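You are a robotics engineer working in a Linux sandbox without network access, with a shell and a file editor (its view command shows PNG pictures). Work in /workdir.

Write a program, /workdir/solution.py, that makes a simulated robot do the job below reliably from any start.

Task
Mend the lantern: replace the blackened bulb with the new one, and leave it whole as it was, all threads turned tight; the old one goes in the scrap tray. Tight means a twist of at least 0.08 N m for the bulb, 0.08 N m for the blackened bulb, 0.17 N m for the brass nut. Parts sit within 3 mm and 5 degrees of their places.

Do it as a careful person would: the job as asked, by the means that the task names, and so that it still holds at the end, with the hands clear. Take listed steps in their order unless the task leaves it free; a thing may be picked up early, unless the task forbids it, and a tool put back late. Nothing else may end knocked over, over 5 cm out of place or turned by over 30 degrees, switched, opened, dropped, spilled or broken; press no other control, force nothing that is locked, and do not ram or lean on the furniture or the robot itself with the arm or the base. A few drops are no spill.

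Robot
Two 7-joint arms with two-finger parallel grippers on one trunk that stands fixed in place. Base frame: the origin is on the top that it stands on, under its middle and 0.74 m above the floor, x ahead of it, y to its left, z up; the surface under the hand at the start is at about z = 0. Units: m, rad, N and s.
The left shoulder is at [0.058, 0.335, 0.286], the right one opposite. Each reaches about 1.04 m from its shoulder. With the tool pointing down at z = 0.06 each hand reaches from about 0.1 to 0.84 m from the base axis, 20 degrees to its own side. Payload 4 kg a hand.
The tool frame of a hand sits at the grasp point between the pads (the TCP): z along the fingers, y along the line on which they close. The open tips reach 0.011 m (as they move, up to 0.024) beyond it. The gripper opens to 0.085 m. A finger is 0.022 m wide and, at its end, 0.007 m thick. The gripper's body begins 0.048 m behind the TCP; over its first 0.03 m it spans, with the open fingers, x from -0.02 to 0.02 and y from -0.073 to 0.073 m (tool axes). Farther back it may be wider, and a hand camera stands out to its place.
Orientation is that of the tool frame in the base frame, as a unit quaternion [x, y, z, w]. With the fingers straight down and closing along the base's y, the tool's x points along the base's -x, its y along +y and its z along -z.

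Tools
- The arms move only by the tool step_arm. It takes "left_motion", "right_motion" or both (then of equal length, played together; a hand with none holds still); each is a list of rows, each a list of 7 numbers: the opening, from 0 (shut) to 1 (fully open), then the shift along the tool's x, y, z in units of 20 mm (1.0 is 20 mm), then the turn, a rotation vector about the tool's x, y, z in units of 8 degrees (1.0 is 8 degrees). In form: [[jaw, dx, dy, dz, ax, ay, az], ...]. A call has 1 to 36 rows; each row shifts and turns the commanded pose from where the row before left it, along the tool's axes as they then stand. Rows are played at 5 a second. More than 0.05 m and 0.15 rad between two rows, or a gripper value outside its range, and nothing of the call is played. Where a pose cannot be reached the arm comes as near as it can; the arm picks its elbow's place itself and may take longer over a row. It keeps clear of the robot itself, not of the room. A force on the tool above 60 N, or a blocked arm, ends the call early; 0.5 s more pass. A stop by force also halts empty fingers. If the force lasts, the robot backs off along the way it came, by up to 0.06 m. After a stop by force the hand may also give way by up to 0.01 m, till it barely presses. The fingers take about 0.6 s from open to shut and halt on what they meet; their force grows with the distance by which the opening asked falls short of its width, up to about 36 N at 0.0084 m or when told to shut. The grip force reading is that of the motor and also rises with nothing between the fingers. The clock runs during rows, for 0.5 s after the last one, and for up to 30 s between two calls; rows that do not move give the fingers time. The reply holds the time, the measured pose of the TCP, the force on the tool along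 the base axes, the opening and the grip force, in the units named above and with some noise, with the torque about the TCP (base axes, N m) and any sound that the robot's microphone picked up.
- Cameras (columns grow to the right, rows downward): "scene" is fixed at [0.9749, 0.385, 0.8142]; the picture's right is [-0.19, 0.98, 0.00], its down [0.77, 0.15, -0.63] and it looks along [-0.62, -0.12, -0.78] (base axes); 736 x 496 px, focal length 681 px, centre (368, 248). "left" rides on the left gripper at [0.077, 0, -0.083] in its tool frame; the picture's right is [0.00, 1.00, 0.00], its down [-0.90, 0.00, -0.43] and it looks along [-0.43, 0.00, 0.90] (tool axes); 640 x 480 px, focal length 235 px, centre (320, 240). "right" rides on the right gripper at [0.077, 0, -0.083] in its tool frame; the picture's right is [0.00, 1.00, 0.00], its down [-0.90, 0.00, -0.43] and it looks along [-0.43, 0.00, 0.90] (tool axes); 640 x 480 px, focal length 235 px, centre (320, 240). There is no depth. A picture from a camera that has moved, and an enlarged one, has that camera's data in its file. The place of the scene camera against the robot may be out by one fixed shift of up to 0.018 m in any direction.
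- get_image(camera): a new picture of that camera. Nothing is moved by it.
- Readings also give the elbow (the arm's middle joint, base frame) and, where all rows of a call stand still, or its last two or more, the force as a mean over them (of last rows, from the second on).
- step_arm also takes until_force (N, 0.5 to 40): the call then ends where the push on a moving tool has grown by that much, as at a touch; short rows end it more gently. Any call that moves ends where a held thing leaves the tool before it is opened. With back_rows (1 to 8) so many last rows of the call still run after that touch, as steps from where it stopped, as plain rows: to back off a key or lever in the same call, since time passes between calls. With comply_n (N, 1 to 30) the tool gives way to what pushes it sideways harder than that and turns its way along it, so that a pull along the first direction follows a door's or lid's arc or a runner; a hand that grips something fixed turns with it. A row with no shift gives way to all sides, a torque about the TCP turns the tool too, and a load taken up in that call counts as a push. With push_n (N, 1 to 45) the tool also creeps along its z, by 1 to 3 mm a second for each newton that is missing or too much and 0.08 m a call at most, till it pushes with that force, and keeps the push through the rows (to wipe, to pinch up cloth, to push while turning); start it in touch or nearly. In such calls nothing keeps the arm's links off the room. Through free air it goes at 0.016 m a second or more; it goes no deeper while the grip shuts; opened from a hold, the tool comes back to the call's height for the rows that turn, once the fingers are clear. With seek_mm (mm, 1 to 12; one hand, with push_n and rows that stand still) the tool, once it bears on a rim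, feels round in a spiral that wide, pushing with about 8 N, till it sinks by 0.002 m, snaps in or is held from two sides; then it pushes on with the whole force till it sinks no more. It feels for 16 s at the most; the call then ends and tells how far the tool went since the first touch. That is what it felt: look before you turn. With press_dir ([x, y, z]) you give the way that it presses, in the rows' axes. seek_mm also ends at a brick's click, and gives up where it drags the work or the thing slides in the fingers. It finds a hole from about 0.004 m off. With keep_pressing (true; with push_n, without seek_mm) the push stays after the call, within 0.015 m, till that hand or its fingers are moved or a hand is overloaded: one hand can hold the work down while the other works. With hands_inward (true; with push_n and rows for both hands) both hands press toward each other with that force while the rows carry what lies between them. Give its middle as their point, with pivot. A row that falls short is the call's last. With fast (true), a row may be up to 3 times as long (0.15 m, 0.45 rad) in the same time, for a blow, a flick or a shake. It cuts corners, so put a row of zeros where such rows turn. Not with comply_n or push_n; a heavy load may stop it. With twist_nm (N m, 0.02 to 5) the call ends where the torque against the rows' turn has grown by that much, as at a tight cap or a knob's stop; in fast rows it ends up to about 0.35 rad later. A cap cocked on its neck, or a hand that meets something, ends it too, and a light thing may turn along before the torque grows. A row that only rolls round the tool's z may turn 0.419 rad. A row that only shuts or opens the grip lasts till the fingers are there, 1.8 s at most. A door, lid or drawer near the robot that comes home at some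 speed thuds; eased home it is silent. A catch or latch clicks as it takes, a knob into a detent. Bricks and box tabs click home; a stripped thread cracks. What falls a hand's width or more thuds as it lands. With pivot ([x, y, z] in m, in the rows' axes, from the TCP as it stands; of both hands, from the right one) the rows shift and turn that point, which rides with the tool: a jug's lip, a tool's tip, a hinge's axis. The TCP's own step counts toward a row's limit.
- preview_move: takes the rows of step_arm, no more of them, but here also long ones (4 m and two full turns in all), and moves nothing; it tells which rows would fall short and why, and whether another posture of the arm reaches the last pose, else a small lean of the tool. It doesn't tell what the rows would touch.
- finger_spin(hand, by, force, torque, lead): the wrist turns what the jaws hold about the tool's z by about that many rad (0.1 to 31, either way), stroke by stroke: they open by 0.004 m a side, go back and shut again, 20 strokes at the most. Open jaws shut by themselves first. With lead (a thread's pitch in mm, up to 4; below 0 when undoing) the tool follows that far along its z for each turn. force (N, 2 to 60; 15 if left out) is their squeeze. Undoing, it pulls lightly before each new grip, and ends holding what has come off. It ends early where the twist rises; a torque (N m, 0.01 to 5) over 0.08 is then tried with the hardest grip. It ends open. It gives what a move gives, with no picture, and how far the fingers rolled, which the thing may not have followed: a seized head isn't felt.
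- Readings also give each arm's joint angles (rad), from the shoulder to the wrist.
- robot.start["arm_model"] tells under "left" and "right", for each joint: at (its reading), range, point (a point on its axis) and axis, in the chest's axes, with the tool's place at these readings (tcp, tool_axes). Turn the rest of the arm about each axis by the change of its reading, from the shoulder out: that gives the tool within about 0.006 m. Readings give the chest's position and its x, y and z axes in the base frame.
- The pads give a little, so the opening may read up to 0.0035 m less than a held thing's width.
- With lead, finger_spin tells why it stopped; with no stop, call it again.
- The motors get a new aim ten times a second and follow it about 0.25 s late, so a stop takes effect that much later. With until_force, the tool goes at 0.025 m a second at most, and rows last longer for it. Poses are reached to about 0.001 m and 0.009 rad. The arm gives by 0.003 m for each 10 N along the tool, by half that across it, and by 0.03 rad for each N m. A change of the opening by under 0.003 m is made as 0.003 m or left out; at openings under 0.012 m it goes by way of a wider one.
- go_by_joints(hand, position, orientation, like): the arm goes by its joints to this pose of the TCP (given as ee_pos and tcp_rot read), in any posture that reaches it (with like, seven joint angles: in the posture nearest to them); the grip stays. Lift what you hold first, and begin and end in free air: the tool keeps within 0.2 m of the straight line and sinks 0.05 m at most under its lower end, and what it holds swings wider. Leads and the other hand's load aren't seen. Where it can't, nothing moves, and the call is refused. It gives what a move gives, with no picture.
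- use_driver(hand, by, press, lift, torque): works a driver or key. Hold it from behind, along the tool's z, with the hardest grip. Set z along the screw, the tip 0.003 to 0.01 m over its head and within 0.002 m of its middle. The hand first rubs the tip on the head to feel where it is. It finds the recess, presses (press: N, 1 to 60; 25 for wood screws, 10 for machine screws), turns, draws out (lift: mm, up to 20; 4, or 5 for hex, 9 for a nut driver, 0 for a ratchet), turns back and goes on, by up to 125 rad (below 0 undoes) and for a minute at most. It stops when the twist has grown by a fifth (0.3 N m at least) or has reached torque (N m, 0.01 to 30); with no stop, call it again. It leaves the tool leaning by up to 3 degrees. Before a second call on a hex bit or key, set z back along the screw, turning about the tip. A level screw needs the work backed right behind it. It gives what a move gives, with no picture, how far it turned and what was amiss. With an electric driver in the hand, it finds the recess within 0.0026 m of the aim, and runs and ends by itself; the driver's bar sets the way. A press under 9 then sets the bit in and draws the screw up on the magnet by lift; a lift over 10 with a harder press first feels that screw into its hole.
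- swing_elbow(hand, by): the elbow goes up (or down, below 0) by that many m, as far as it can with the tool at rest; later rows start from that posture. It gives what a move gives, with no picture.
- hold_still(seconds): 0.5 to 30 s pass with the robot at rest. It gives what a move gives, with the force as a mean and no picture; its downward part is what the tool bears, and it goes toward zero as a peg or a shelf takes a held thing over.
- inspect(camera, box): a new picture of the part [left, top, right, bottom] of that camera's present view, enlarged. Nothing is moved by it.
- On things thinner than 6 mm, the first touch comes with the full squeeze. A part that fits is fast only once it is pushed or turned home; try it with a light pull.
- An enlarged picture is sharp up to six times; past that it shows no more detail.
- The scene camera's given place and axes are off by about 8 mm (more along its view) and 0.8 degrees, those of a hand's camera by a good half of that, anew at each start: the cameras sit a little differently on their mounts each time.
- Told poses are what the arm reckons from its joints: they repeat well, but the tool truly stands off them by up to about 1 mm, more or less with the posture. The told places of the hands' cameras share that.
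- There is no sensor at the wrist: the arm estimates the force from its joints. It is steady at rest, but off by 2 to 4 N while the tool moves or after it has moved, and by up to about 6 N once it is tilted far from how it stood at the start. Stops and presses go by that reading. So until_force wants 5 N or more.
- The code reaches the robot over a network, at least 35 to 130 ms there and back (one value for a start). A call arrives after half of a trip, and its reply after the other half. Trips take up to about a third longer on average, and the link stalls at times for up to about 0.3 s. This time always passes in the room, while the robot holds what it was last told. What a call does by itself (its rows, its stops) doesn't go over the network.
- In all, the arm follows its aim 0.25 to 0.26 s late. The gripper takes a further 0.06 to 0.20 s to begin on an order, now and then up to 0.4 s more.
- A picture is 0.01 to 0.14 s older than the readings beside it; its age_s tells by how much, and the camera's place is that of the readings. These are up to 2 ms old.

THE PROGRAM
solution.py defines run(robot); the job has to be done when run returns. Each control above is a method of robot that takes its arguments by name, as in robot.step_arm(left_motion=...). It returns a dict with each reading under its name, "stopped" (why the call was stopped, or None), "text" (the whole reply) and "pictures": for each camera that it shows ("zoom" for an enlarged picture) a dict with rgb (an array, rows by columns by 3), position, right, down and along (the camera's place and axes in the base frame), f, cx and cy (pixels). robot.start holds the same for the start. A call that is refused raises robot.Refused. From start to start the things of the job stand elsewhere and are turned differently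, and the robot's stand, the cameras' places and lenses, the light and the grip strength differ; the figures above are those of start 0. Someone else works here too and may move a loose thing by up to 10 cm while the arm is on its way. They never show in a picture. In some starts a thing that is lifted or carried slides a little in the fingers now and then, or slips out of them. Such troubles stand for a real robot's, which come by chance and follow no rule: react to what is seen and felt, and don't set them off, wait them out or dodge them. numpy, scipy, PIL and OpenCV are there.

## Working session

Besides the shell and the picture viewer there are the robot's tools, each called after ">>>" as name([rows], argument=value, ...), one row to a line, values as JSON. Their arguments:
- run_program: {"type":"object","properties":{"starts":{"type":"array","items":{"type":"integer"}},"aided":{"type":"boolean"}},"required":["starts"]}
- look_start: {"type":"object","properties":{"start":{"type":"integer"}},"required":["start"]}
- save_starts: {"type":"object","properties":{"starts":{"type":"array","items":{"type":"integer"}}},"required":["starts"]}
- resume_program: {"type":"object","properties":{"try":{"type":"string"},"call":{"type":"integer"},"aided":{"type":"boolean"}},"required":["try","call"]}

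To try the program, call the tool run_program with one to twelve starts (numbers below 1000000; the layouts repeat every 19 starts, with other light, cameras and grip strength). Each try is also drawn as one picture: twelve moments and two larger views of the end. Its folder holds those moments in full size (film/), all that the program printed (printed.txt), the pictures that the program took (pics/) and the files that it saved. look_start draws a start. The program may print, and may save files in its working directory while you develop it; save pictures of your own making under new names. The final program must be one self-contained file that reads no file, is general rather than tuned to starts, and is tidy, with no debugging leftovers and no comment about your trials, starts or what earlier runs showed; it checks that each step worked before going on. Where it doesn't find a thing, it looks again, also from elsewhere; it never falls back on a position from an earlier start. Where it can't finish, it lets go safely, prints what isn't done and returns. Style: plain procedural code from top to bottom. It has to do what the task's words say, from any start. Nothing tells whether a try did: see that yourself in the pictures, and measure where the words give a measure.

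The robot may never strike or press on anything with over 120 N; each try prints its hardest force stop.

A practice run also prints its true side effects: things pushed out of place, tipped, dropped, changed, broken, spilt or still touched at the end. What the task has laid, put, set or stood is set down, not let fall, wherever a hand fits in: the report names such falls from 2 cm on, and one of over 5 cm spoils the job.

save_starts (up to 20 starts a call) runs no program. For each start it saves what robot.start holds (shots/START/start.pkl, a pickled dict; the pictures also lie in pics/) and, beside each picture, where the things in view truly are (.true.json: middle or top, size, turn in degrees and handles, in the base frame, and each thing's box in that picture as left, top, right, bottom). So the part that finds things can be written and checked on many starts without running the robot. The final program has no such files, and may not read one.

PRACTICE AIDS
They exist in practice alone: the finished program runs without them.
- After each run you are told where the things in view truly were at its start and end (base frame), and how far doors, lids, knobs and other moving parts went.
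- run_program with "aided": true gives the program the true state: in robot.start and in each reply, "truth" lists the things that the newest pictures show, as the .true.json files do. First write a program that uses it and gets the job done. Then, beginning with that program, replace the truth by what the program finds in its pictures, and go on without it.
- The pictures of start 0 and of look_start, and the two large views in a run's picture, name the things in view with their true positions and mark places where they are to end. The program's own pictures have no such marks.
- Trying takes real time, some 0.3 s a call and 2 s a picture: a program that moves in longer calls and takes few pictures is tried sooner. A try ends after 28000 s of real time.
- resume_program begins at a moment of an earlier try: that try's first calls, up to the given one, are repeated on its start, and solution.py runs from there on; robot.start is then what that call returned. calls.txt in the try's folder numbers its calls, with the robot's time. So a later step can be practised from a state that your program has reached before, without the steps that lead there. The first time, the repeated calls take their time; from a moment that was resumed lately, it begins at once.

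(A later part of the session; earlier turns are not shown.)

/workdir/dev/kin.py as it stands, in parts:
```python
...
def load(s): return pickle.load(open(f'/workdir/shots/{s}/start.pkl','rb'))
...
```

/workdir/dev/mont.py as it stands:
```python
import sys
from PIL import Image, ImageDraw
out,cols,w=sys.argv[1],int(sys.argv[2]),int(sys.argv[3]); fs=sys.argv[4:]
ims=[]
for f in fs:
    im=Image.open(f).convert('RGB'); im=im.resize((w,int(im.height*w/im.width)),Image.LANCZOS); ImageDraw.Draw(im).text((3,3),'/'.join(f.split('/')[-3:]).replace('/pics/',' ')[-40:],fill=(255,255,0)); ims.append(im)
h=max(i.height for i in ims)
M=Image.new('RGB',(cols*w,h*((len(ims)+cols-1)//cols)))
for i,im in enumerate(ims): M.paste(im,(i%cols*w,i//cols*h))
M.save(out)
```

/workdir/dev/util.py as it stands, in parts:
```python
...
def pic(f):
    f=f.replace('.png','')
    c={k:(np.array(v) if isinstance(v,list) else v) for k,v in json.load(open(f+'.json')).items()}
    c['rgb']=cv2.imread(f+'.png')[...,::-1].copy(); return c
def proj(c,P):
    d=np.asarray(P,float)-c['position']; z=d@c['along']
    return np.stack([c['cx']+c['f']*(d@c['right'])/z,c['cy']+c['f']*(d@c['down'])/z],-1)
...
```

```bash
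cd /workdir; sed -e 's/(\[0.342, 0.201, 0.067\], 45.0, 0)//; s/stopped in row/row/; s/(left hand): the torque grew by the amount asked; the commanded pose is now the measured one//' runs/010_start0/log.txt | cut -c1-220
```

```text
start l t0.0 p[0.3711, 0.5553, 0.3247] yaw -0.0 tilt 0.0 F[0.0, 0.0, 0.1] M[0.01, 0.03, 0.02] w0.0851 0
start r t0.0 p[0.3696, 0.0704, 0.3035] yaw -0.0 tilt 0.0 F[-0.2, 0.0, -0.3] M[0.03, -0.03, -0.01] w0.0851 0
move r t2.4 p[0.301, -0.0993, 0.3796] yaw -0.0 tilt 0.0 F[-1.3, 0.5, 0.1] M[-0.07, -0.33, 0.01] w0.0851 0
move l t6.6 p[0.4365, 0.293, 0.25] yaw -135.0 tilt 0.3 F[-0.4, 1.6, 0.1] M[-0.33, 0.06, 0.04] w0.0323 0
.004 [ 3.7496 -0.6248  0.0129] sum [2.88 0.   0.  ] [0. 0. 0.]
-.014 [-11.1025   0.3191  -0.0405] sum [-10.08   0.     0.  ] [0. 0. 0.]
.004 with y [ 3.1824 -0.4856  0.311 ] sum [2.88 0.   0.  ] [0. 0. 0.]
.0009 with y [ 0.0724 -0.0699 -0.3998] sum [1.944 0.    0.   ] [0. 0. 0.]
y and turn [ 0.0703  0.4957 -0.299 ] sum [0. 0. 0.] [0.1051 0.0435 0.4055]
move l t88.6 p[0.435, 0.2939, 0.1692] yaw -114.9 tilt 0.2 F[-1.1, 0.5, 0.3] M[-0.03, -0.21, 0.07] w0.0323 0 [, ([0.436, 0.294, 0.067], 45.0, 0)]
move l t92.5 p[0.4347, 0.294, 0.0885] yaw -114.9 tilt 0.4 F[-1.1, 1.1, 2.0] M[-0.37, -0.1, 0.16] w0.0323 0 [, ([0.436, 0.294, 0.067], 45.0, 0)]
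grip l t93.6 p[0.435, 0.2938, 0.0886] yaw -114.9 tilt 0.3 F[-0.3, 0.4, 2.9] M[-0.28, -0.05, 0.11] w0.0247 36 [, ([0.436, 0.294, 0.067], 45.0, 0)]
clock: 95.2
left_ee_pos: [0.435, 0.2938, 0.0886]
left_tcp_rot: [0.843, 0.538, -0.002, 0.001]
left_force: [1.2, 0.1, 2.0]
left_mean force: [0.28, 0.24, 2.35]
left_moment: [-0.29, -0.04, 0.05]
left_gripper_width: 0.0247
left_finger_force: 35.4
left_joint angles: [0.061, 0.494, -0.038, 2.044, 0.023, 0.606, -1.251]
left_elbow: [0.2589, 0.3231, 0.6569]
right_ee_pos: [0.301, -0.0993, 0.3795]
right_tcp_rot: [0.0, 1.0, 0.0, 0.0]
right_force: [-1.2, 0.3, 0.0]
right_mean force: [-1.18, 0.43, 0.01]
right_moment: [-0.03, -0.31, 0.0]
right_gripper_width: 0.0851
right_finger_force: 0.1
right_joint angles: [0.763, 0.045, 0.002, 1.58, 0.0, 1.517, 2.382]
right_elbow: [0.0779, -0.3199, 0.7059]
chest position: [0.0001, 0.0001, 0.2856]
chest axes: [[1.0, 0.0, 0.0], [0.0, 1.0, 0.0], [0.0, 0.0, 1.0]]
t+3 l t96.4 p[0.435, 0.2938, 0.0886] yaw -117.3 tilt 0.4 F[-0.5, 0.9, 4.1] M[-0.33, -0.08, 0.2] w0.0247 36 [, ([0.436, 0.294, 0.067], 43.0, 0)]
t+3 l t97.7 p[0.435, 0.2939, 0.0886] yaw -120.5 tilt 0.4 F[-0.3, -0.4, 1.1] M[0.14, -0.25, 0.25] w0.0247 36 [, ([0.436, 0.294, 0.067], 40.0, 0)]
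t+3 l t98.9 p[0.435, 0.2939, 0.0886] yaw -123.5 tilt 0.4 F[-1.5, 0.3, 3.1] M[-0.08, -0.12, 0.27] w0.0247 36 [, ([0.436, 0.294, 0.067], 37.0, 0)]
t+3 l t100.2 p[0.435, 0.294, 0.0886] yaw -126.8 tilt 0.4 F[-0.6, 0.3, 1.2] M[0.03, -0.05, 0.19] w0.0247 36 [, ([0.436, 0.294, 0.067], 35.0, 0)]
t+3 l t101.4 p[0.4347, 0.2936, 0.0886] yaw -129.6 tilt 0.3 F[-1.0, -0.1, 1.4] M[-0.14, -0.3, 0.26] w0.0247 36 [, ([0.436, 0.294, 0.067], 35.0, 0)]
t+3 l t102.7 p[0.4345, 0.2935, 0.0885] yaw -132.7 tilt 0.3 F[-0.4, -0.6, 0.9] M[0.18, 0.04, 0.09] w0.0247 36 [, ([0.436, 0.294, 0.067], 34.0, 0)]
t+3 l t103.9 p[0.4347, 0.2938, 0.0885] yaw -135.6 tilt 0.3 F[-0.7, -0.3, 0.4] M[-0.14, -0.32, 0.11] w0.0247 35 [, ([0.436, 0.294, 0.067], 34.0, 0)]
t+3 l t105.2 p[0.4346, 0.2937, 0.0885] yaw -138.5 tilt 0.2 F[-1.7, 0.2, -0.1] M[-0.12, -0.08, 0.01] w0.0243 36 [, ([0.436, 0.294, 0.067], 34.0, 0)]
t+3 l t106.4 p[0.4346, 0.2937, 0.0885] yaw -141.7 tilt 0.2 F[-1.1, 0.6, 1.6] M[-0.2, -0.17, -0.04] w0.0239 36 [, ([0.436, 0.294, 0.067], 34.0, 0)]
t+3 l t107.7 p[0.4346, 0.2939, 0.0886] yaw -144.4 tilt 0.2 F[-0.4, 0.8, 0.3] M[-0.26, -0.41, -0.04] w0.0239 36 [, ([0.436, 0.294, 0.067], 34.0, 0)]
t+3 l t108.9 p[0.4346, 0.2939, 0.0885] yaw -147.7 tilt 0.2 F[0.7, 1.0, 0.4] M[-0.19, 0.0, 0.08] w0.0236 36 [, ([0.436, 0.294, 0.067], 33.0, 0)]
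t+3 l t110.2 p[0.4347, 0.294, 0.0885] yaw -150.6 tilt 0.5 F[1.4, 1.0, 1.1] M[-0.38, 0.34, 0.06] w0.0239 36 [, ([0.436, 0.294, 0.067], 31.0, 0)]
t+3 l t111.4 p[0.4347, 0.294, 0.0885] yaw -153.4 tilt 0.6 F[-0.3, 0.7, 1.0] M[-0.07, 0.07, 0.25] w0.0239 36 [, ([0.436, 0.294, 0.067], 28.0, 0)]
t+3 l t112.6 p[0.4346, 0.2941, 0.0885] yaw -156.2 tilt 0.0 F[0.2, 0.2, 0.3] M[0.08, -0.12, 0.17] w0.0239 36 [, ([0.436, 0.294, 0.067], 26.0, 0)]
t-3 l t113.9 p[0.4344, 0.294, 0.0884] yaw -154.3 tilt 0.2 F[-0.8, 2.9, 1.0] M[-0.34, 0.03, -0.15] w0.0239 35 [, ([0.436, 0.294, 0.067], 27.0, 0)]
t-3 l t115.1 p[0.4345, 0.2941, 0.0884] yaw -151.0 tilt 0.7 F[-0.1, 4.0, 0.5] M[-0.38, 0.02, -0.18] w0.0236 35 [, ([0.436, 0.294, 0.067], 29.0, 0)]
t-3 l t116.4 p[0.4346, 0.2939, 0.0884] yaw -148.0 tilt 0.4 F[0.4, 0.4, -0.5] M[-0.13, -0.23, -0.34] w0.0239 36 [, ([0.436, 0.294, 0.067], 31.0, 0)]
t-3 l t117.6 p[0.4346, 0.2939, 0.0884] yaw -145.1 tilt 0.4 F[-0.5, 0.7, 0.1] M[-0.33, -0.33, -0.17] w0.0239 36 [, ([0.436, 0.294, 0.067], 34.0, 0)]
t-3 l t118.9 p[0.4347, 0.2939, 0.0884] yaw -142.0 tilt 0.4 F[-0.6, 0.5, 0.7] M[-0.18, -0.46, -0.05] w0.0239 36 [, ([0.436, 0.294, 0.067], 37.0, 0)]
t-3 l t120.9 p[0.4347, 0.2939, 0.0884] yaw -138.9 tilt 0.4 F[0.4, -1.0, 1.2] M[0.16, -0.16, -0.04] w0.0239 36 [, ([0.436, 0.294, 0.067], 40.0, 0)]
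grip l t123.2 p[0.4347, 0.2937, 0.0892] yaw -138.9 tilt 0.4 F[-1.0, -0.4, 0.4] M[0.05, -0.05, 0.04] w0.0319 0 [, ([0.436, 0.294, 0.067], 40.0, 0)]
move l t124.2 p[0.4347, 0.2934, 0.0887] yaw -154.7 tilt 0.5 F[-1.0, 2.3, 0.3] M[-0.31, -0.28, -0.1] w0.0319 0 [, ([0.436, 0.294, 0.067], 40.0, 0)]
grip l t125.5 p[0.4348, 0.2939, 0.0889] yaw -154.6 tilt 0.4 F[-1.9, 4.2, 1.5] M[-0.32, -0.23, 0.15] w0.0247 36 [, ([0.436, 0.294, 0.067], 40.0, 0)]
t-4 l t126.7 p[0.4348, 0.2939, 0.0889] yaw -150.9 tilt 0.4 F[-0.8, 3.1, 0.3] M[-0.19, -0.22, 0.01] w0.0247 36 [, ([0.436, 0.294, 0.067], 43.0, 0)]
t-4 l t128.0 p[0.4348, 0.2939, 0.0889] yaw -146.6 tilt 0.5 F[-0.7, 0.6, 0.3] M[-0.07, 0.01, 0.0] w0.0247 36 [, ([0.436, 0.294, 0.067], 47.0, 0)]
t-4 l t129.2 p[0.4348, 0.2939, 0.0889] yaw -143.0 tilt 0.6 F[-1.0, 0.3, -0.6] M[-0.16, -0.29, 0.0] w0.0247 36 [, ([0.436, 0.294, 0.067], 51.0, 0)]
t-4 l t130.5 p[0.4348, 0.2939, 0.0888] yaw -139.0 tilt 0.5 F[-0.7, 0.3, -0.4] M[-0.15, -0.13, -0.02] w0.0247 36 [, ([0.436, 0.294, 0.067], 55.0, 0)]
t-4 l t131.7 p[0.4348, 0.2938, 0.0888] yaw -135.0 tilt 0.4 F[-0.2, 0.9, 0.5] M[-0.14, -0.19, 0.14] w0.0247 35 [, ([0.436, 0.294, 0.067], 59.0, 0)]
t-4 l t133.0 p[0.4349, 0.2937, 0.0888] yaw -130.9 tilt 0.3 F[-1.0, 0.8, 0.1] M[-0.02, -0.25, -0.04] w0.0247 36 [, ([0.436, 0.294, 0.067], 63.0, 0)]
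t-4 l t134.2 p[0.4349, 0.2937, 0.0889] yaw -126.8 tilt 0.3 F[-1.2, 1.1, 0.4] M[-0.08, -0.26, -0.16] w0.0247 36 [, ([0.436, 0.294, 0.067], 67.0, 0)]
t-4 l t135.5 p[0.435, 0.2937, 0.0889] yaw -122.8 tilt 0.3 F[0.0, 1.7, 0.6] M[-0.25, -0.06, 0.01] w0.0247 36 [, ([0.436, 0.294, 0.067], 71.0, 0)]
t-4 l t136.7 p[0.435, 0.2937, 0.0889] yaw -118.9 tilt 0.4 F[-0.2, 1.1, 1.1] M[-0.13, -0.09, -0.12] w0.0247 36 [, ([0.436, 0.294, 0.067], 75.0, 0)]
t-4 l t138.0 p[0.4351, 0.2936, 0.0889] yaw -114.8 tilt 0.2 F[-0.4, -0.1, 0.7] M[-0.04, 0.0, -0.01] w0.0247 36 [, ([0.436, 0.294, 0.067], 79.0, 0)]
grip l t139.0 p[0.435, 0.2936, 0.0889] yaw -114.7 tilt 0.3 F[-0.4, 0.3, 0.2] M[-0.09, 0.03, 0.0] w0.0315 0 [, ([0.436, 0.294, 0.067], 79.0, 0)]
move l t139.9 p[0.435, 0.2936, 0.0889] yaw -114.9 tilt 0.3 F[-0.4, 0.3, 0.2] M[-0.09, 0.02, 0.0] w0.0315 0 [, ([0.436, 0.294, 0.067], 79.0, 0)]
grip l t140.9 p[0.435, 0.2936, 0.0889] yaw -114.7 tilt 0.3 F[-0.1, 0.2, 0.3] M[-0.08, 0.07, -0.01] w0.0247 36 [, ([0.436, 0.294, 0.067], 79.0, 0)]
grip l t142.4 p[0.435, 0.2936, 0.0889] yaw -114.9 tilt 0.3 F[-0.2, 0.4, 0.2] M[-0.12, 0.03, 0.0] w0.0315 0 [, ([0.436, 0.294, 0.067], 79.0, 0)]
move l t143.3 p[0.4351, 0.2936, 0.0889] yaw -114.9 tilt 0.3 F[-0.3, 0.1, 0.3] M[-0.07, 0.03, -0.01] w0.0315 0 [, ([0.436, 0.294, 0.067], 79.0, 0)]
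grip l t144.6 p[0.435, 0.2936, 0.0889] yaw -114.7 tilt 0.3 F[-0.4, 0.3, 0.2] M[-0.1, 0.02, 0.0] w0.0247 36 [, ([0.436, 0.294, 0.067], 79.0, 0)]
tw0.10 l t145.8 p[0.4351, 0.2937, 0.0889] yaw -117.7 tilt 0.5 F[1.8, 1.0, 0.4] M[-0.22, 0.14, 0.05] w0.0247 36 STOP row 3  [, ([0.436, 0.294, 0.067], 76.0, 0)]
grip l t147.3 p[0.4351, 0.2937, 0.0889] yaw -117.7 tilt 0.6 F[0.8, 1.1, 0.5] M[-0.18, 0.12, 0.0] w0.0315 0 [, ([0.436, 0.294, 0.067], 76.0, 0)]
move l t148.2 p[0.4364, 0.2939, 0.0891] yaw -115.0 tilt 0.3 F[0.1, 0.2, 0.0] M[-0.07, -0.02, 0.08] w0.0315 0 [, ([0.436, 0.294, 0.067], 76.0, 0)]
grip l t149.7 p[0.4354, 0.2942, 0.0891] yaw -115.0 tilt 0.3 F[0.0, 0.3, 0.2] M[0.03, 0.06, -0.04] w0.0247 36 [, ([0.436, 0.294, 0.067], 76.0, 0)]
tw0.15 l t151.1 p[0.4355, 0.2943, 0.089] yaw -120.1 tilt 0.1 F[-1.2, 0.9, 0.5] M[-0.23, -0.16, 0.17] w0.0247 36 STOP row 4  [, ([0.436, 0.294, 0.067], 71.0, 0)]
grip l t152.1 p[0.4355, 0.2943, 0.089] yaw -120.1 tilt 0.1 F[-1.5, 0.6, 0.4] M[-0.19, -0.17, 0.17] w0.0315 0 [, ([0.436, 0.294, 0.067], 71.0, 0)]
move l t153.0 p[0.4355, 0.2943, 0.0889] yaw -115.1 tilt 0.1 F[-0.7, 0.4, 0.2] M[-0.07, -0.11, 0.09] w0.0315 0 [, ([0.436, 0.294, 0.067], 71.0, 0)]
grip l t154.0 p[0.4355, 0.2943, 0.089] yaw -115.1 tilt 0.1 F[-0.9, 0.6, 0.3] M[-0.09, -0.13, 0.1] w0.0243 36 [, ([0.436, 0.294, 0.067], 71.0, 0)]
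tw0.20 l t158.8 p[0.4354, 0.2942, 0.0889] yaw -150.0 tilt 0.2 F[-1.1, 0.7, 0.5] M[-0.15, -0.18, 0.07] w0.0243 36 STOP row 19  [, ([0.436, 0.294, 0.067], 35.0, 0)]
grip l t159.9 p[0.4354, 0.2942, 0.0888] yaw -149.8 tilt 0.2 F[-0.8, 0.3, 0.3] M[-0.06, -0.12, 0.05] w0.0323 0 [, ([0.436, 0.294, 0.067], 35.0, 0)]
move l t161.5 p[0.4357, 0.2947, 0.0886] yaw -114.9 tilt 0.1 F[-0.9, 0.5, 0.0] M[-0.09, -0.07, -0.08] w0.0323 0 [, ([0.436, 0.294, 0.067], 35.0, 0)]
grip l t162.8 p[0.4354, 0.2941, 0.0888] yaw -114.7 tilt 0.0 F[-1.8, -0.7, 0.1] M[0.06, -0.07, -0.01] w0.0243 35 [, ([0.436, 0.294, 0.067], 35.0, 0)]
tw0.25 l t163.9 p[0.4355, 0.2943, 0.0888] yaw -116.5 tilt 0.1 F[-0.8, 0.8, -0.3] M[-0.24, 0.01, -0.08] w0.0239 36 STOP row 3  [, ([0.436, 0.294, 0.067], 32.0, 0)]
grip l t165.4 p[0.4355, 0.2943, 0.0888] yaw -116.4 tilt 0.1 F[-0.4, 0.6, -0.3] M[-0.26, 0.01, -0.12] w0.0319 0 [, ([0.436, 0.294, 0.067], 32.0, 0)]
move l t166.3 p[0.4355, 0.2943, 0.0887] yaw -114.7 tilt 0.1 F[-0.5, 0.0, -0.6] M[0.05, -0.23, 0.05] w0.0319 0 [, ([0.436, 0.294, 0.067], 32.0, 0)]
grip l t167.5 p[0.4355, 0.2943, 0.0888] yaw -114.7 tilt 0.1 F[-0.4, 0.1, 1.1] M[0.11, -0.03, 0.15] w0.0239 35 [, ([0.436, 0.294, 0.067], 32.0, 0)]
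tw0.30 l t170.2 p[0.4357, 0.2946, 0.0888] yaw -127.8 tilt 0.1 F[-1.2, 0.9, 1.7] M[-0.06, -0.1, -0.07] w0.0243 36 STOP row 9  [, ([0.436, 0.294, 0.067], 23.0, 0)]
grip l t171.3 p[0.4357, 0.2946, 0.0887] yaw -127.7 tilt 0.1 F[-1.4, 1.0, 1.1] M[-0.14, -0.22, -0.14] w0.0323 0 [, ([0.436, 0.294, 0.067], 23.0, 0)]
move l t172.3 p[0.436, 0.294, 0.0887] yaw -115.0 tilt 0.2 F[-1.5, 0.9, -0.6] M[-0.07, -0.31, 0.01] w0.0323 0 [, ([0.436, 0.294, 0.067], 23.0, 0)]
grip l t173.6 p[0.4353, 0.2943, 0.0888] yaw -115.2 tilt 0.1 F[-3.8, 1.9, 1.4] M[-0.14, -0.13, 0.04] w0.0243 36 [, ([0.436, 0.294, 0.067], 23.0, 0)]
tw0.40 l t175.7 p[0.4354, 0.2945, 0.0888] yaw -123.9 tilt 0.0 F[-0.3, 0.6, -0.5] M[-0.28, -0.04, 0.07] w0.0239 36 STOP row 6  [, ([0.436, 0.294, 0.067], 22.0, 0)]
```

```bash
cd /workdir; python3 - <<'E'
import sys; sys.path.insert(0,'dev')
from util import *
import glob
for s in range(19):
    for cam in ('scene','left','right'):
        f=glob.glob(f'shots/{s}/pics/*{cam}.png')[0]
        c=pic(f); T=[t for t in json.load(open(f.replace('.png','.true.json')))['things'] if t['name']=='bulb']
        if not T: continue
        t=T[0]; a=np.radians(t['yaw']+90); A=np.array([np.cos(a),np.sin(a),0]); o=[]
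        for k in (0.022,-0.028):
            u,v=proj(c,np.array(t['centre'])+k*A).astype(int); o.append(c['rgb'][max(0,v-2):v+3,max(0,u-2):u+3].mean().round())
        print(s,cam,t['yaw'],t['tilt'],o,end=' | ')
    print()
E
python3 dev/mont.py /tmp/m.png 4 480 runs/007_start0/pics/{060,067,073,132,135,136,138,142,147,152,157,159,163,172,178,184}_*.png
```

```text
0 scene 7.0 91 [np.float64(213.0), np.float64(127.0)] | 0 left 7.0 91 [np.float64(222.0), np.float64(190.0)] | 0 right 7.0 91 [np.float64(69.0), np.float64(54.0)] | 
1 scene -67.0 91 [np.float64(225.0), np.float64(203.0)] | 1 left -67.0 91 [np.float64(117.0), np.float64(109.0)] | 1 right -67.0 91 [np.float64(197.0), np.float64(241.0)] | 
2 scene -19.0 91 [np.float64(105.0), np.float64(127.0)] | 2 left -19.0 91 [np.float64(199.0), np.float64(246.0)] | 2 right -19.0 91 [np.float64(149.0), np.float64(245.0)] | 
3 scene -134.0 91 [np.float64(112.0), np.float64(240.0)] | 3 left -134.0 91 [np.float64(116.0), np.float64(125.0)] | 3 right -134.0 91 [np.float64(121.0), np.float64(173.0)] | 
4 scene -6.0 91 [np.float64(158.0), np.float64(196.0)] | 4 left -6.0 91 [np.float64(94.0), np.float64(94.0)] | 4 right -6.0 91 [np.float64(165.0), np.float64(228.0)] | 
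5 scene -91.0 91 [np.float64(185.0), np.float64(91.0)] | 5 left -91.0 91 [np.float64(199.0), np.float64(75.0)] | 5 right -91.0 91 [np.float64(229.0), np.float64(105.0)] | 
6 scene -99.0 91 [np.float64(207.0), np.float64(124.0)] | 6 left -99.0 91 [np.float64(255.0), np.float64(167.0)] | 6 right -99.0 91 [np.float64(35.0), np.float64(34.0)] | 
7 scene 74.0 91 [np.float64(158.0), np.float64(226.0)] | 7 left 74.0 91 [np.float64(107.0), np.float64(108.0)] | 7 right 74.0 91 [np.float64(149.0), np.float64(244.0)] | 
8 scene 62.0 91 [np.float64(219.0), np.float64(106.0)] | 8 left 62.0 91 [np.float64(110.0), np.float64(98.0)] | 8 right 62.0 91 [np.float64(152.0), np.float64(156.0)] | 
9 scene -37.0 91 [np.float64(227.0), np.float64(138.0)] | 9 left -37.0 91 [np.float64(106.0), np.float64(107.0)] | 9 right -37.0 91 [np.float64(237.0), np.float64(160.0)] | 
10 scene -66.0 91 [np.float64(137.0), np.float64(233.0)] | 10 left -66.0 91 [np.float64(97.0), np.float64(101.0)] | 10 right -66.0 91 [np.float64(254.0), np.float64(166.0)] | 
11 scene -70.0 91 [np.float64(167.0), np.float64(255.0)] | 11 left -70.0 91 [np.float64(120.0), np.float64(117.0)] | 11 right -70.0 91 [np.float64(147.0), np.float64(213.0)] | 
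12 scene -94.0 91 [np.float64(231.0), np.float64(175.0)] | 12 left -94.0 91 [np.float64(142.0), np.float64(148.0)] | 12 right -94.0 91 [np.float64(240.0), np.float64(184.0)] | 
13 scene -20.0 91 [np.float64(225.0), np.float64(101.0)] | 13 left -20.0 91 [np.float64(121.0), np.float64(123.0)] | 13 right -20.0 91 [np.float64(236.0), np.float64(215.0)] | 
14 scene 101.0 91 [np.float64(140.0), np.float64(164.0)] | 14 left 101.0 91 [np.float64(164.0), np.float64(242.0)] | 14 right 101.0 91 [np.float64(143.0), np.float64(237.0)] | 
15 scene -179.0 91 [np.float64(214.0), np.float64(166.0)] | 15 left -179.0 91 [np.float64(117.0), np.float64(119.0)] | 15 right -179.0 91 [np.float64(142.0), np.float64(129.0)] | 
16 scene -124.0 91 [np.float64(143.0), np.float64(218.0)] | 16 left -124.0 91 [np.float64(90.0), np.float64(97.0)] | 16 right -124.0 91 [np.float64(143.0), np.float64(212.0)] | 
17 scene -107.0 91 [np.float64(224.0), np.float64(114.0)] | 17 left -107.0 91 [np.float64(123.0), np.float64(126.0)] | 17 right -107.0 91 [np.float64(141.0), np.float64(134.0)] | 
18 scene -104.0 91 [np.float64(76.0), np.float64(149.0)] | 18 left -104.0 91 [np.float64(117.0), np.float64(104.0)] | 18 right -104.0 91 [np.float64(176.0), np.float64(168.0)] | 
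```

View /tmp/m.png

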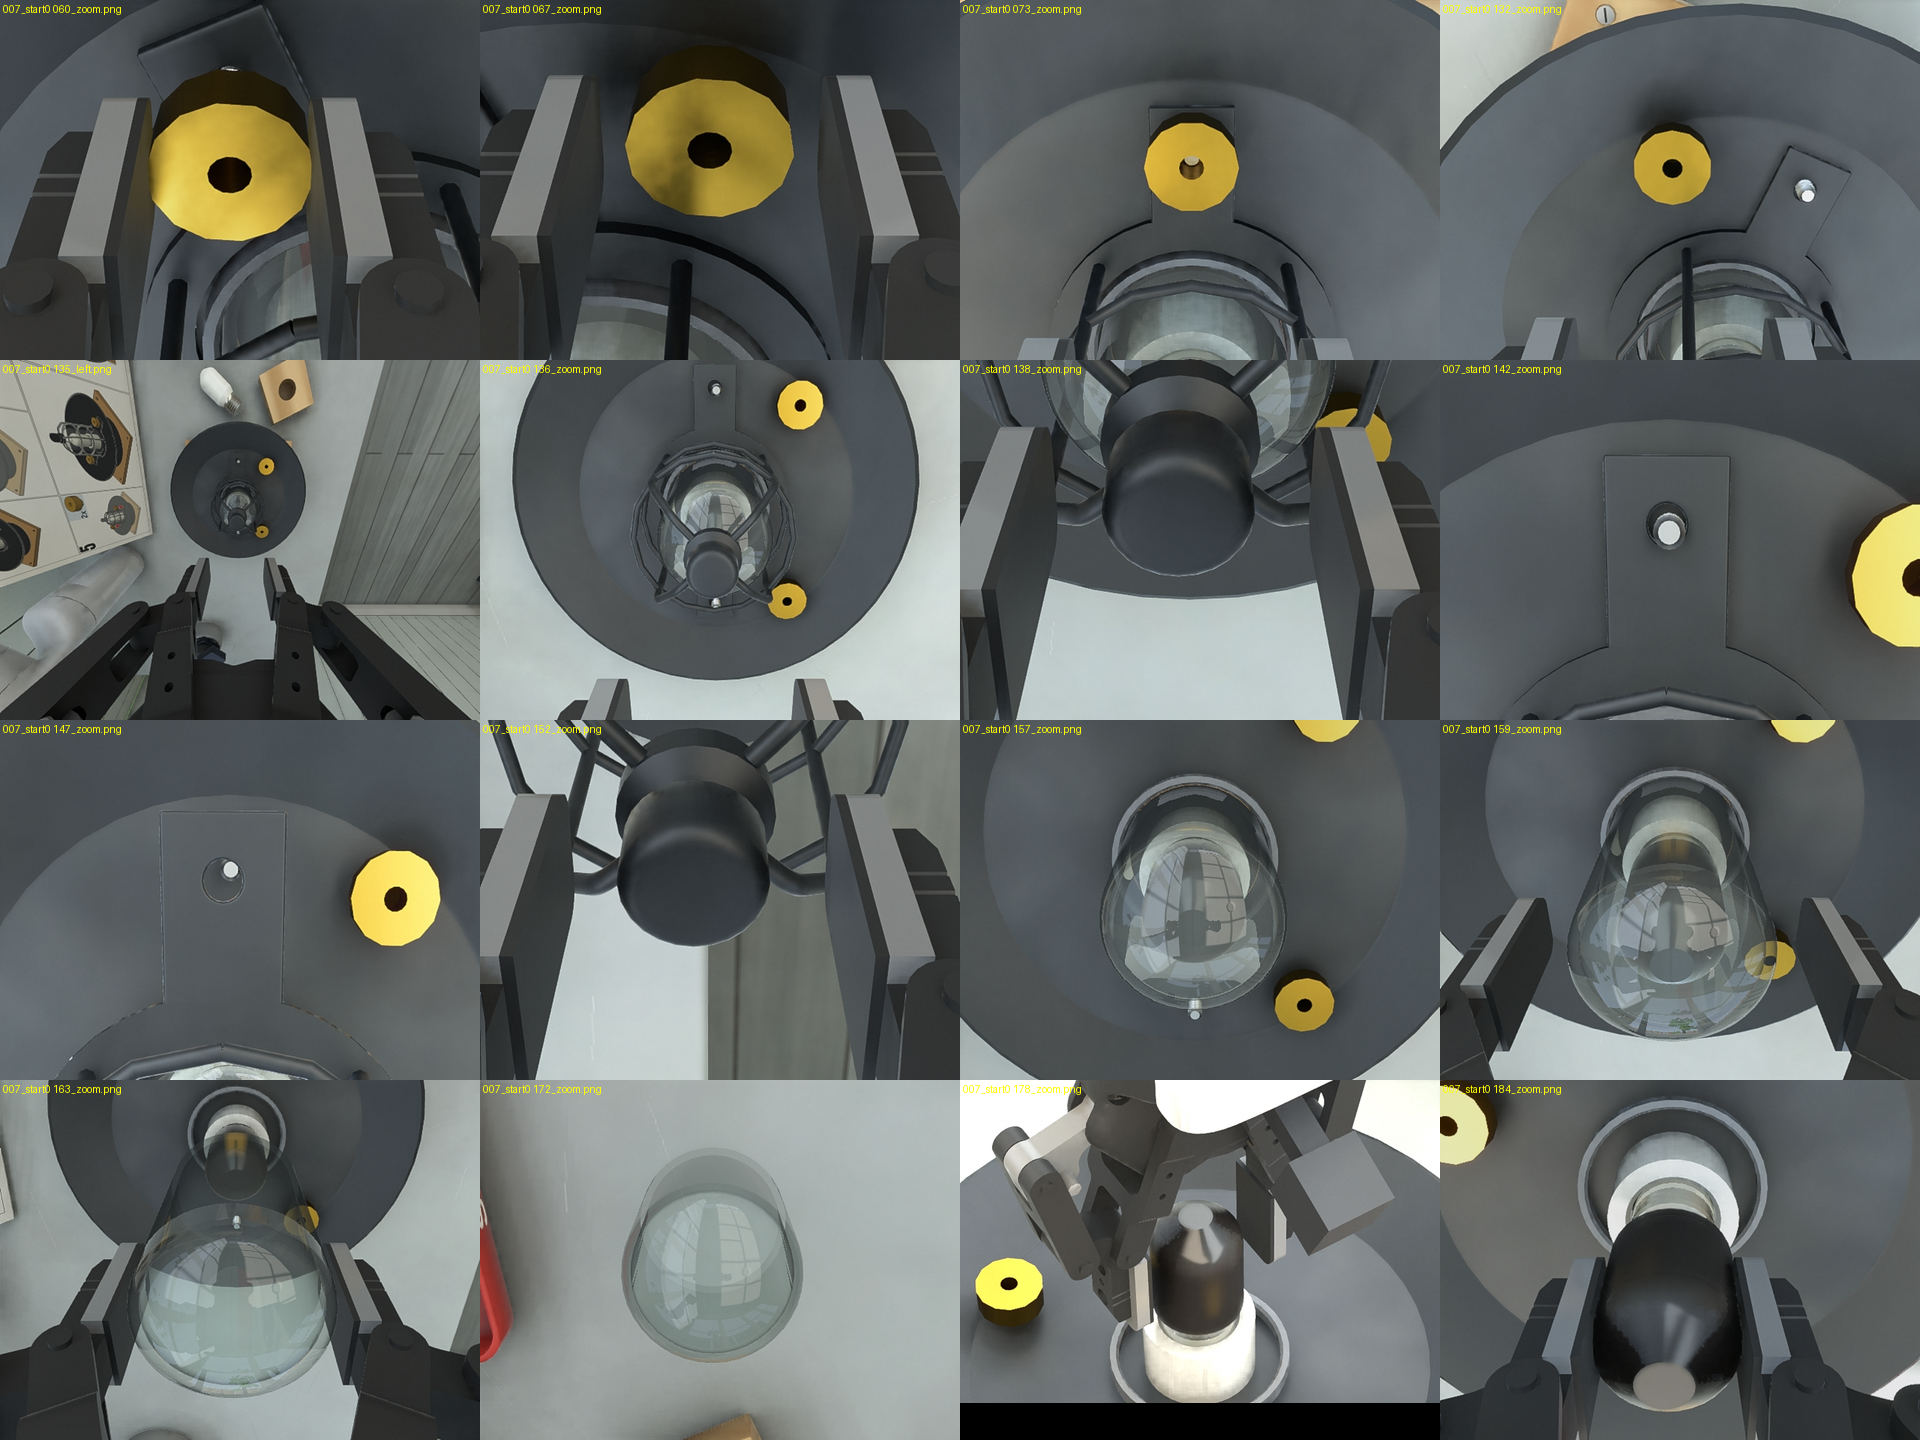

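```bash
cd /workdir; mkdir -p src; cat > src/10_motion.py <<'E'
import cv2
import numpy as np
from scipy import ndimage
from scipy.optimize import least_squares
from scipy.spatial.transform import Rotation

UP = np.array([0.0, 0.0, 1.0])
FULL_OPENING = 0.085
ROW_SHIFT, ROW_TURN = 0.02, np.radians(8)

state = {}


class Trouble(Exception):
    """A step did not work."""


class Slipped(Trouble):
    """The held thing has left the fingers."""


# ---------------------------------------------------------------- geometry

def unit(angle):
    return np.array([np.cos(angle), np.sin(angle), 0.0])


def heading_of(vector):
    return np.arctan2(vector[1], vector[0])


def wrap(angle):
    return (angle + np.pi) % (2 * np.pi) - np.pi


def at_height(point, z):
    return np.array([point[0], point[1], z])


def gap(a, b):
    return np.hypot(a[0] - b[0], a[1] - b[1])


def turned(vector):
    return Rotation.from_rotvec(vector).as_matrix()


def turn_of(matrix):
    return Rotation.from_matrix(matrix).as_rotvec()


def attitude(heading, lean=0.0):
    """Fingers down, the camera away from heading, the wrist leaning toward it."""
    return turned(heading * UP) @ np.diag([-1.0, 1.0, -1.0]) @ turned([0.0, lean, 0.0])


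def heading_and_swing(axes):
    pivot = np.cross(-UP, axes[:, 2])
    sine = np.linalg.norm(pivot)
    swing = pivot / max(sine, 1e-9) * np.arctan2(sine, -axes[2, 2])
    return heading_of((turned(-swing) @ axes)[:, 1]) - np.pi / 2, swing


# ---------------------------------------------------------------- moving

def command(control, **arguments):
    reply = getattr(state["robot"], control)(**arguments)
    state["now"].update(reply)
    return reply


def reading(hand, name):
    return np.array(state["now"][f"{hand}_{name}"])


def pose(hand):
    return reading(hand, "ee_pos"), Rotation.from_quat(reading(hand, "tcp_rot")).as_matrix()


def shoulder(hand):
    return np.array(state["robot"].start["arm_model"][hand]["point"][1]) + state["now"]["chest position"]


def rows_along(start, path, longest=0.04, widest=0.147):
    """Rows through (place, axes, opening) points, in whole steps of 0.1 mm and 1 mrad."""
    place, axes = start
    rows = []
    for goal, goal_axes, opening in path:
        count = max(np.linalg.norm(goal - place) / longest, np.linalg.norm(turn_of(axes.T @ goal_axes)) / widest)
        for left in range(max(1, int(np.ceil(count))), 0, -1):
            shift = np.round(axes.T @ (goal - place) / left, 4)
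            turn = np.round(turn_of(axes.T @ goal_axes) / left, 3)
            place, axes = place + axes @ shift, axes @ turned(turn)
            rows.append([float(x) for x in (opening / FULL_OPENING, *shift / ROW_SHIFT, *turn / ROW_TURN)])
    return rows


def follow(hand, path, start=None, **options):
    """Play a path; true if it ended at the touch or twist that was asked for."""
    rows = rows_along(start or pose(hand), path)
    state["opening"][hand] = path[-1][2]
    for first in range(0, len(rows), 36):
        reply = command("step_arm", **{f"{hand}_motion": rows[first:first + 36]}, **options)
        why = reply["stopped"] or ""
        if "left the tool" in why:
            raise Slipped(f"the {hand} hand lost what it held")
        if "out of reach" in reply["text"]:
            raise Trouble(f"the {hand} hand fell short of its path")
        if "asked" in why:
            return True
        if why and "seek_mm" not in options:
            raise Trouble(why)
    return False


def move(hand, place, axes=None, opening=None, **options):
    axes = pose(hand)[1] if axes is None else axes
    return follow(hand, [(place, axes, state["opening"][hand] if opening is None else opening)], **options)


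def set_opening(hand, opening):
    move(hand, *pose(hand), opening)
    return float(reading(hand, "gripper_width"))


def in_reach(hand, poses):
    rows = rows_along(pose(hand), [(*each, state["opening"][hand]) for each in poses], longest=9, widest=9)
    return "every row is in reach" in state["robot"].preview_move(**{f"{hand}_motion": rows})["text"]


def crossings(hand, start, goal, count=12):
    """Ways from one pose to another: the wrist unwinding first, then round the other way."""
    (first, swing), (last, goal_swing) = heading_and_swing(start[1]), heading_and_swing(goal[1])
    bearing, goal_bearing = (heading_of(each[0] - shoulder(hand)) for each in (start, goal))
    roll = reading(hand, "joint angles")[6] * (1 if hand == "right" else -1)
    wound = roll + wrap(first - bearing - np.pi - roll)
    best = wrap(last - goal_bearing - np.pi) - wound + wrap(goal_bearing - bearing)
    steps = np.linspace(0, 1, count + 1)[1:]
    return [[(start[0] + s * (goal[0] - start[0]), turned(swing + s * (goal_swing - swing)) @ attitude(first + s * spin))
             for s in steps] for spin in (best, best - np.copysign(2 * np.pi, best))]
E
cat > dev/devlog.py <<'E'


# ---- development log
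np.set_printoptions(precision=4, suppress=True, linewidth=200)
LOG = open("log.txt", "w")
def log(*a): print(*a, file=LOG, flush=True)
def truth(name): return [t for t in state["now"].get("truth", []) if t["name"] == name and "centre" in t]
_command = command
_seen = {}
def command(control, **arguments):
    import inspect
    reply = _command(control, **arguments)
    state["calls"] = state.get("calls", 0) + 1
    if control in ("inspect", "get_image"): 
        return reply
    who = "<".join(f.function for f in inspect.stack()[1:5] if f.function not in ("follow", "move", "run", "<module>"))
    hands = [h for h in ("left", "right") if h + "_motion" in arguments or arguments.get("hand") == h] or [state.get("last", "left")]
    h = state["last"] = hands[0]
    p, R = pose(h); y, sw = heading_and_swing(R)
    s = "%s %s t%.1f %s y%.1f l%.1f F%s Mz%.2f w%.1f/%.0f" % (who[:40], h[0], reply["clock"], (p * 1000).round(1), np.degrees(y), np.degrees(np.linalg.norm(sw)), reply[h + "_force"], reply[h + "_moment"][2], reply[h + "_gripper_width"] * 1000, reply[h + "_finger_force"])
    ex = [l for l in reply["text"].split("\n") if not l.startswith(("left_", "right_", "chest", "clock", "left joints", "right joints"))]
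    if ex: s += " !" + "|".join(ex).replace("; the commanded pose now lies on the row's line, as far along as the tool got", "").replace("the force on the tool changed by as much as was asked", "force").replace("; the commanded pose is now the measured one", "").replace("stopped in ", "")
    count = {}
    for t in reply.get("truth", []):
        if "centre" not in t: continue
        k = t["name"] + str(count.setdefault(t["name"], 0)); count[t["name"]] += 1
        v = (t["centre"], t["yaw"], t["tilt"])
        if k in _seen and _seen[k] != v:
            c = np.array(t["centre"]); s += " {%s %s y%d t%d" % (k, (c * 1000).round().astype(int), t["yaw"], t["tilt"])
            if np.linalg.norm(c - p) < 0.1: s += " hand%s" % (R.T @ (c - p) * 1000).round(1)
            s += "}"
        _seen[k] = v
    log(s)
    return reply
E
cat > /tmp/e4.py <<'E'
D=np.radians
def travel(h,p,R,opening=None):
    for way in crossings(h,pose(h),(np.array(p,float),R)):
        if in_reach(h,way): return follow(h,[(*e,state['opening'][h] if opening is None else opening) for e in way])
    raise Trouble('no way %s'%p)
def zoom(h,P,half):
    p,R=pose(h); d=R.T@(P-p)-[0.077,0,-0.083]; z=d@[-0.43,0,0.9028]; u=320+234.6*d[1]/z; v=240+234.6*(d@[-0.9028,0,-0.43])/z
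    a=half*4/3; u=np.clip(u,a,640-a); v=np.clip(v,half,480-half)
    command('inspect',camera=h,box=[int(u-a),int(v-half),int(u+a),int(v+half)])
def stance(c,yaw,t=D(15),depth=0.019):
    R=attitude(yaw,t); return np.array(c)-R[:,2]*depth,R
def run(robot):
    state.update(robot=robot,now=dict(robot.start),opening={'left':.085,'right':.085})
    try: job(robot)
    except Trouble as e: log('TROUBLE',e)
def job(robot):
    C=np.array(truth('wire cage')[0]['centre']); h,o=('left','right') if C[1]>0 else ('right','left'); al=D(45 if C[1]>0 else -45)
    C=np.array([0.3889,0.2475,0]) if h=='left' else np.array([0.2475,-0.3889,0])
    U,V=unit(al),unit(al+np.pi/2)
    move(o,at_height(shoulder(o)+0.32*unit(heading_of(pose(o)[0]-shoulder(o))),0.38))
    move(h,at_height(pose(h)[0],0.36))
    for u,z,yaw in ((0.34,0.35,90),(0.17,0.35,90),(0,0.35,90)):
        travel(h,C+u*U-0.02*V+UP*z,attitude(al+D(yaw))); command('get_image',camera=h)
    zoom(h,C+UP*0.075,70)
    s=1 if h=='left' else -1
    for z,yaw,off in ((0.34,180+s*90,0.04),(0.225,180+s*90,0.01),(0.225,180,0.02),(0.225,180-s*90,0.01)):
        travel(h,C+off*unit(al+D(yaw))+UP*z,attitude(al+D(yaw))); zoom(h,C+UP*0.075,70 if z>0.3 else 90)
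    # bulb
    for rep in range(2):
        t=truth('bulb')[0]; B=np.array(t['centre']); yaw=D(t['yaw']+90)
        if abs(wrap(yaw-heading_of(B-shoulder(h))))<np.pi/2: yaw+=np.pi
        if rep==0:
            move(h,at_height(pose(h)[0],0.3)); travel(h,at_height(B,0.3),attitude(yaw),0.05)
        travel(h,at_height(B,0.13),attitude(yaw),0.05); zoom(h,B,70)
        t=truth('bulb')[0]; B=np.array(t['centre']); yaw+=wrap(2*(D(t['yaw']+90)-yaw))/2
        travel(h,at_height(B,0.07),attitude(yaw))
        move(h,at_height(B,0.029),until_force=8); set_opening(h,0.026); zoom(h,B,70)
        try:
            for d in ([0,0,.02],[0,0,.04],.03*U,-.03*U,[0,0,.1],.1*U,-.1*U,.1*U,-.1*U,[0,0,-.1],[0,0,-.04]):
                move(h,pose(h)[0]+d)
            zoom(h,pose(h)[0],70)
            move(h,at_height(pose(h)[0],0.024),until_force=6)
        except Slipped: 
            command('hold_still',seconds=2); command('get_image',camera=h)
        set_opening(h,0.05); move(h,at_height(pose(h)[0],0.13))
    move(h,at_height(pose(h)[0],0.26))
    # rolling
    N=C+0.066*U+UP*0.07; y0,y1=al+s*D(17),al+s*D(42)
    p,R=stance(N,y1); travel(h,at_height(p,0.26),R,0.032); move(h,p+UP*0.05,R); zoom(h,N,50); move(h,p,R,until_force=8); zoom(h,N,45)
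    lo,hi=sorted((y0,y1))
    arc=lambda a,b,w:[(*stance(N,a+(b-a)*k/3),w) for k in (1,2,3)]
    follow(h,[(*stance(N,lo),0.032)])
    follow(h,([(*stance(N,lo),0.018)]+arc(lo,hi,0.018)+[(*stance(N,hi),0.032)]+arc(hi,lo,0.032))*3,start=stance(N,lo))
    p,R=stance(N,y0); move(h,p,R,0.028); move(h,p,R)
    e,n=unit(y0),unit(y0+np.pi/2)
    def roll(sign,push,cycles):
        a=(0.0018+push)*sign
        loop=[(.009,-a),(.003,-a),(-.003,-a),(-.003,a),(.003,a),(.009,a)]
        follow(h,[(p+e*x+n*y,R,0.028) for x,y in loop*cycles+[(.009,0)]],start=(p+e*.009,R))
    move(h,p+e*.009,R)
    for push in (0.0007,0.0007,0.0012,0.0012,0.0018,0.0018,0.0025,0.0025): roll(1,push,1)
    roll(1,0.0018,2); roll(1,0.0018,2); roll(-1,0.0018,2);roll(-1,0.0018,2); roll(-1,0.0018,5); roll(-1,0.0018,5)
    move(h,p,R,0.032); move(h,p+UP*0.15,R)
E
cat src/10_motion.py dev/devlog.py /tmp/e4.py > solution.py; python3 - <<'E'
import ast,pickle;ast.parse(open('/workdir/solution.py').read())
st=pickle.load(open('/workdir/shots/1/start.pkl','rb')); print(st['arm_model']['right']['point'][:3],st['arm_model']['right']['range'], st.keys())
E
```

```text
[[0.06, -0.33, -0.1283], [0.0584, -0.3351, 0.0], [0.149, -0.3694, 0.1869]] [[-3.05433, 3.05433], [-2.19911, 2.19911], [-3.05433, 3.05433], [0.03491, 2.53073], [-3.05433, 3.05433], [-2.04204, 2.04204], [-3.05433, 3.05433]] dict_keys(['stopped', 'text', 'clock', 'left_ee_pos', 'left_tcp_rot', 'left_force', 'left_moment', 'left_gripper_width', 'left_finger_force', 'left_joint angles', 'left_elbow', 'right_ee_pos', 'right_tcp_rot', 'right_force', 'right_moment', 'right_gripper_width', 'right_finger_force', 'right_joint angles', 'right_elbow', 'chest position', 'chest axes', 'pictures', 'arm_model'])
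```

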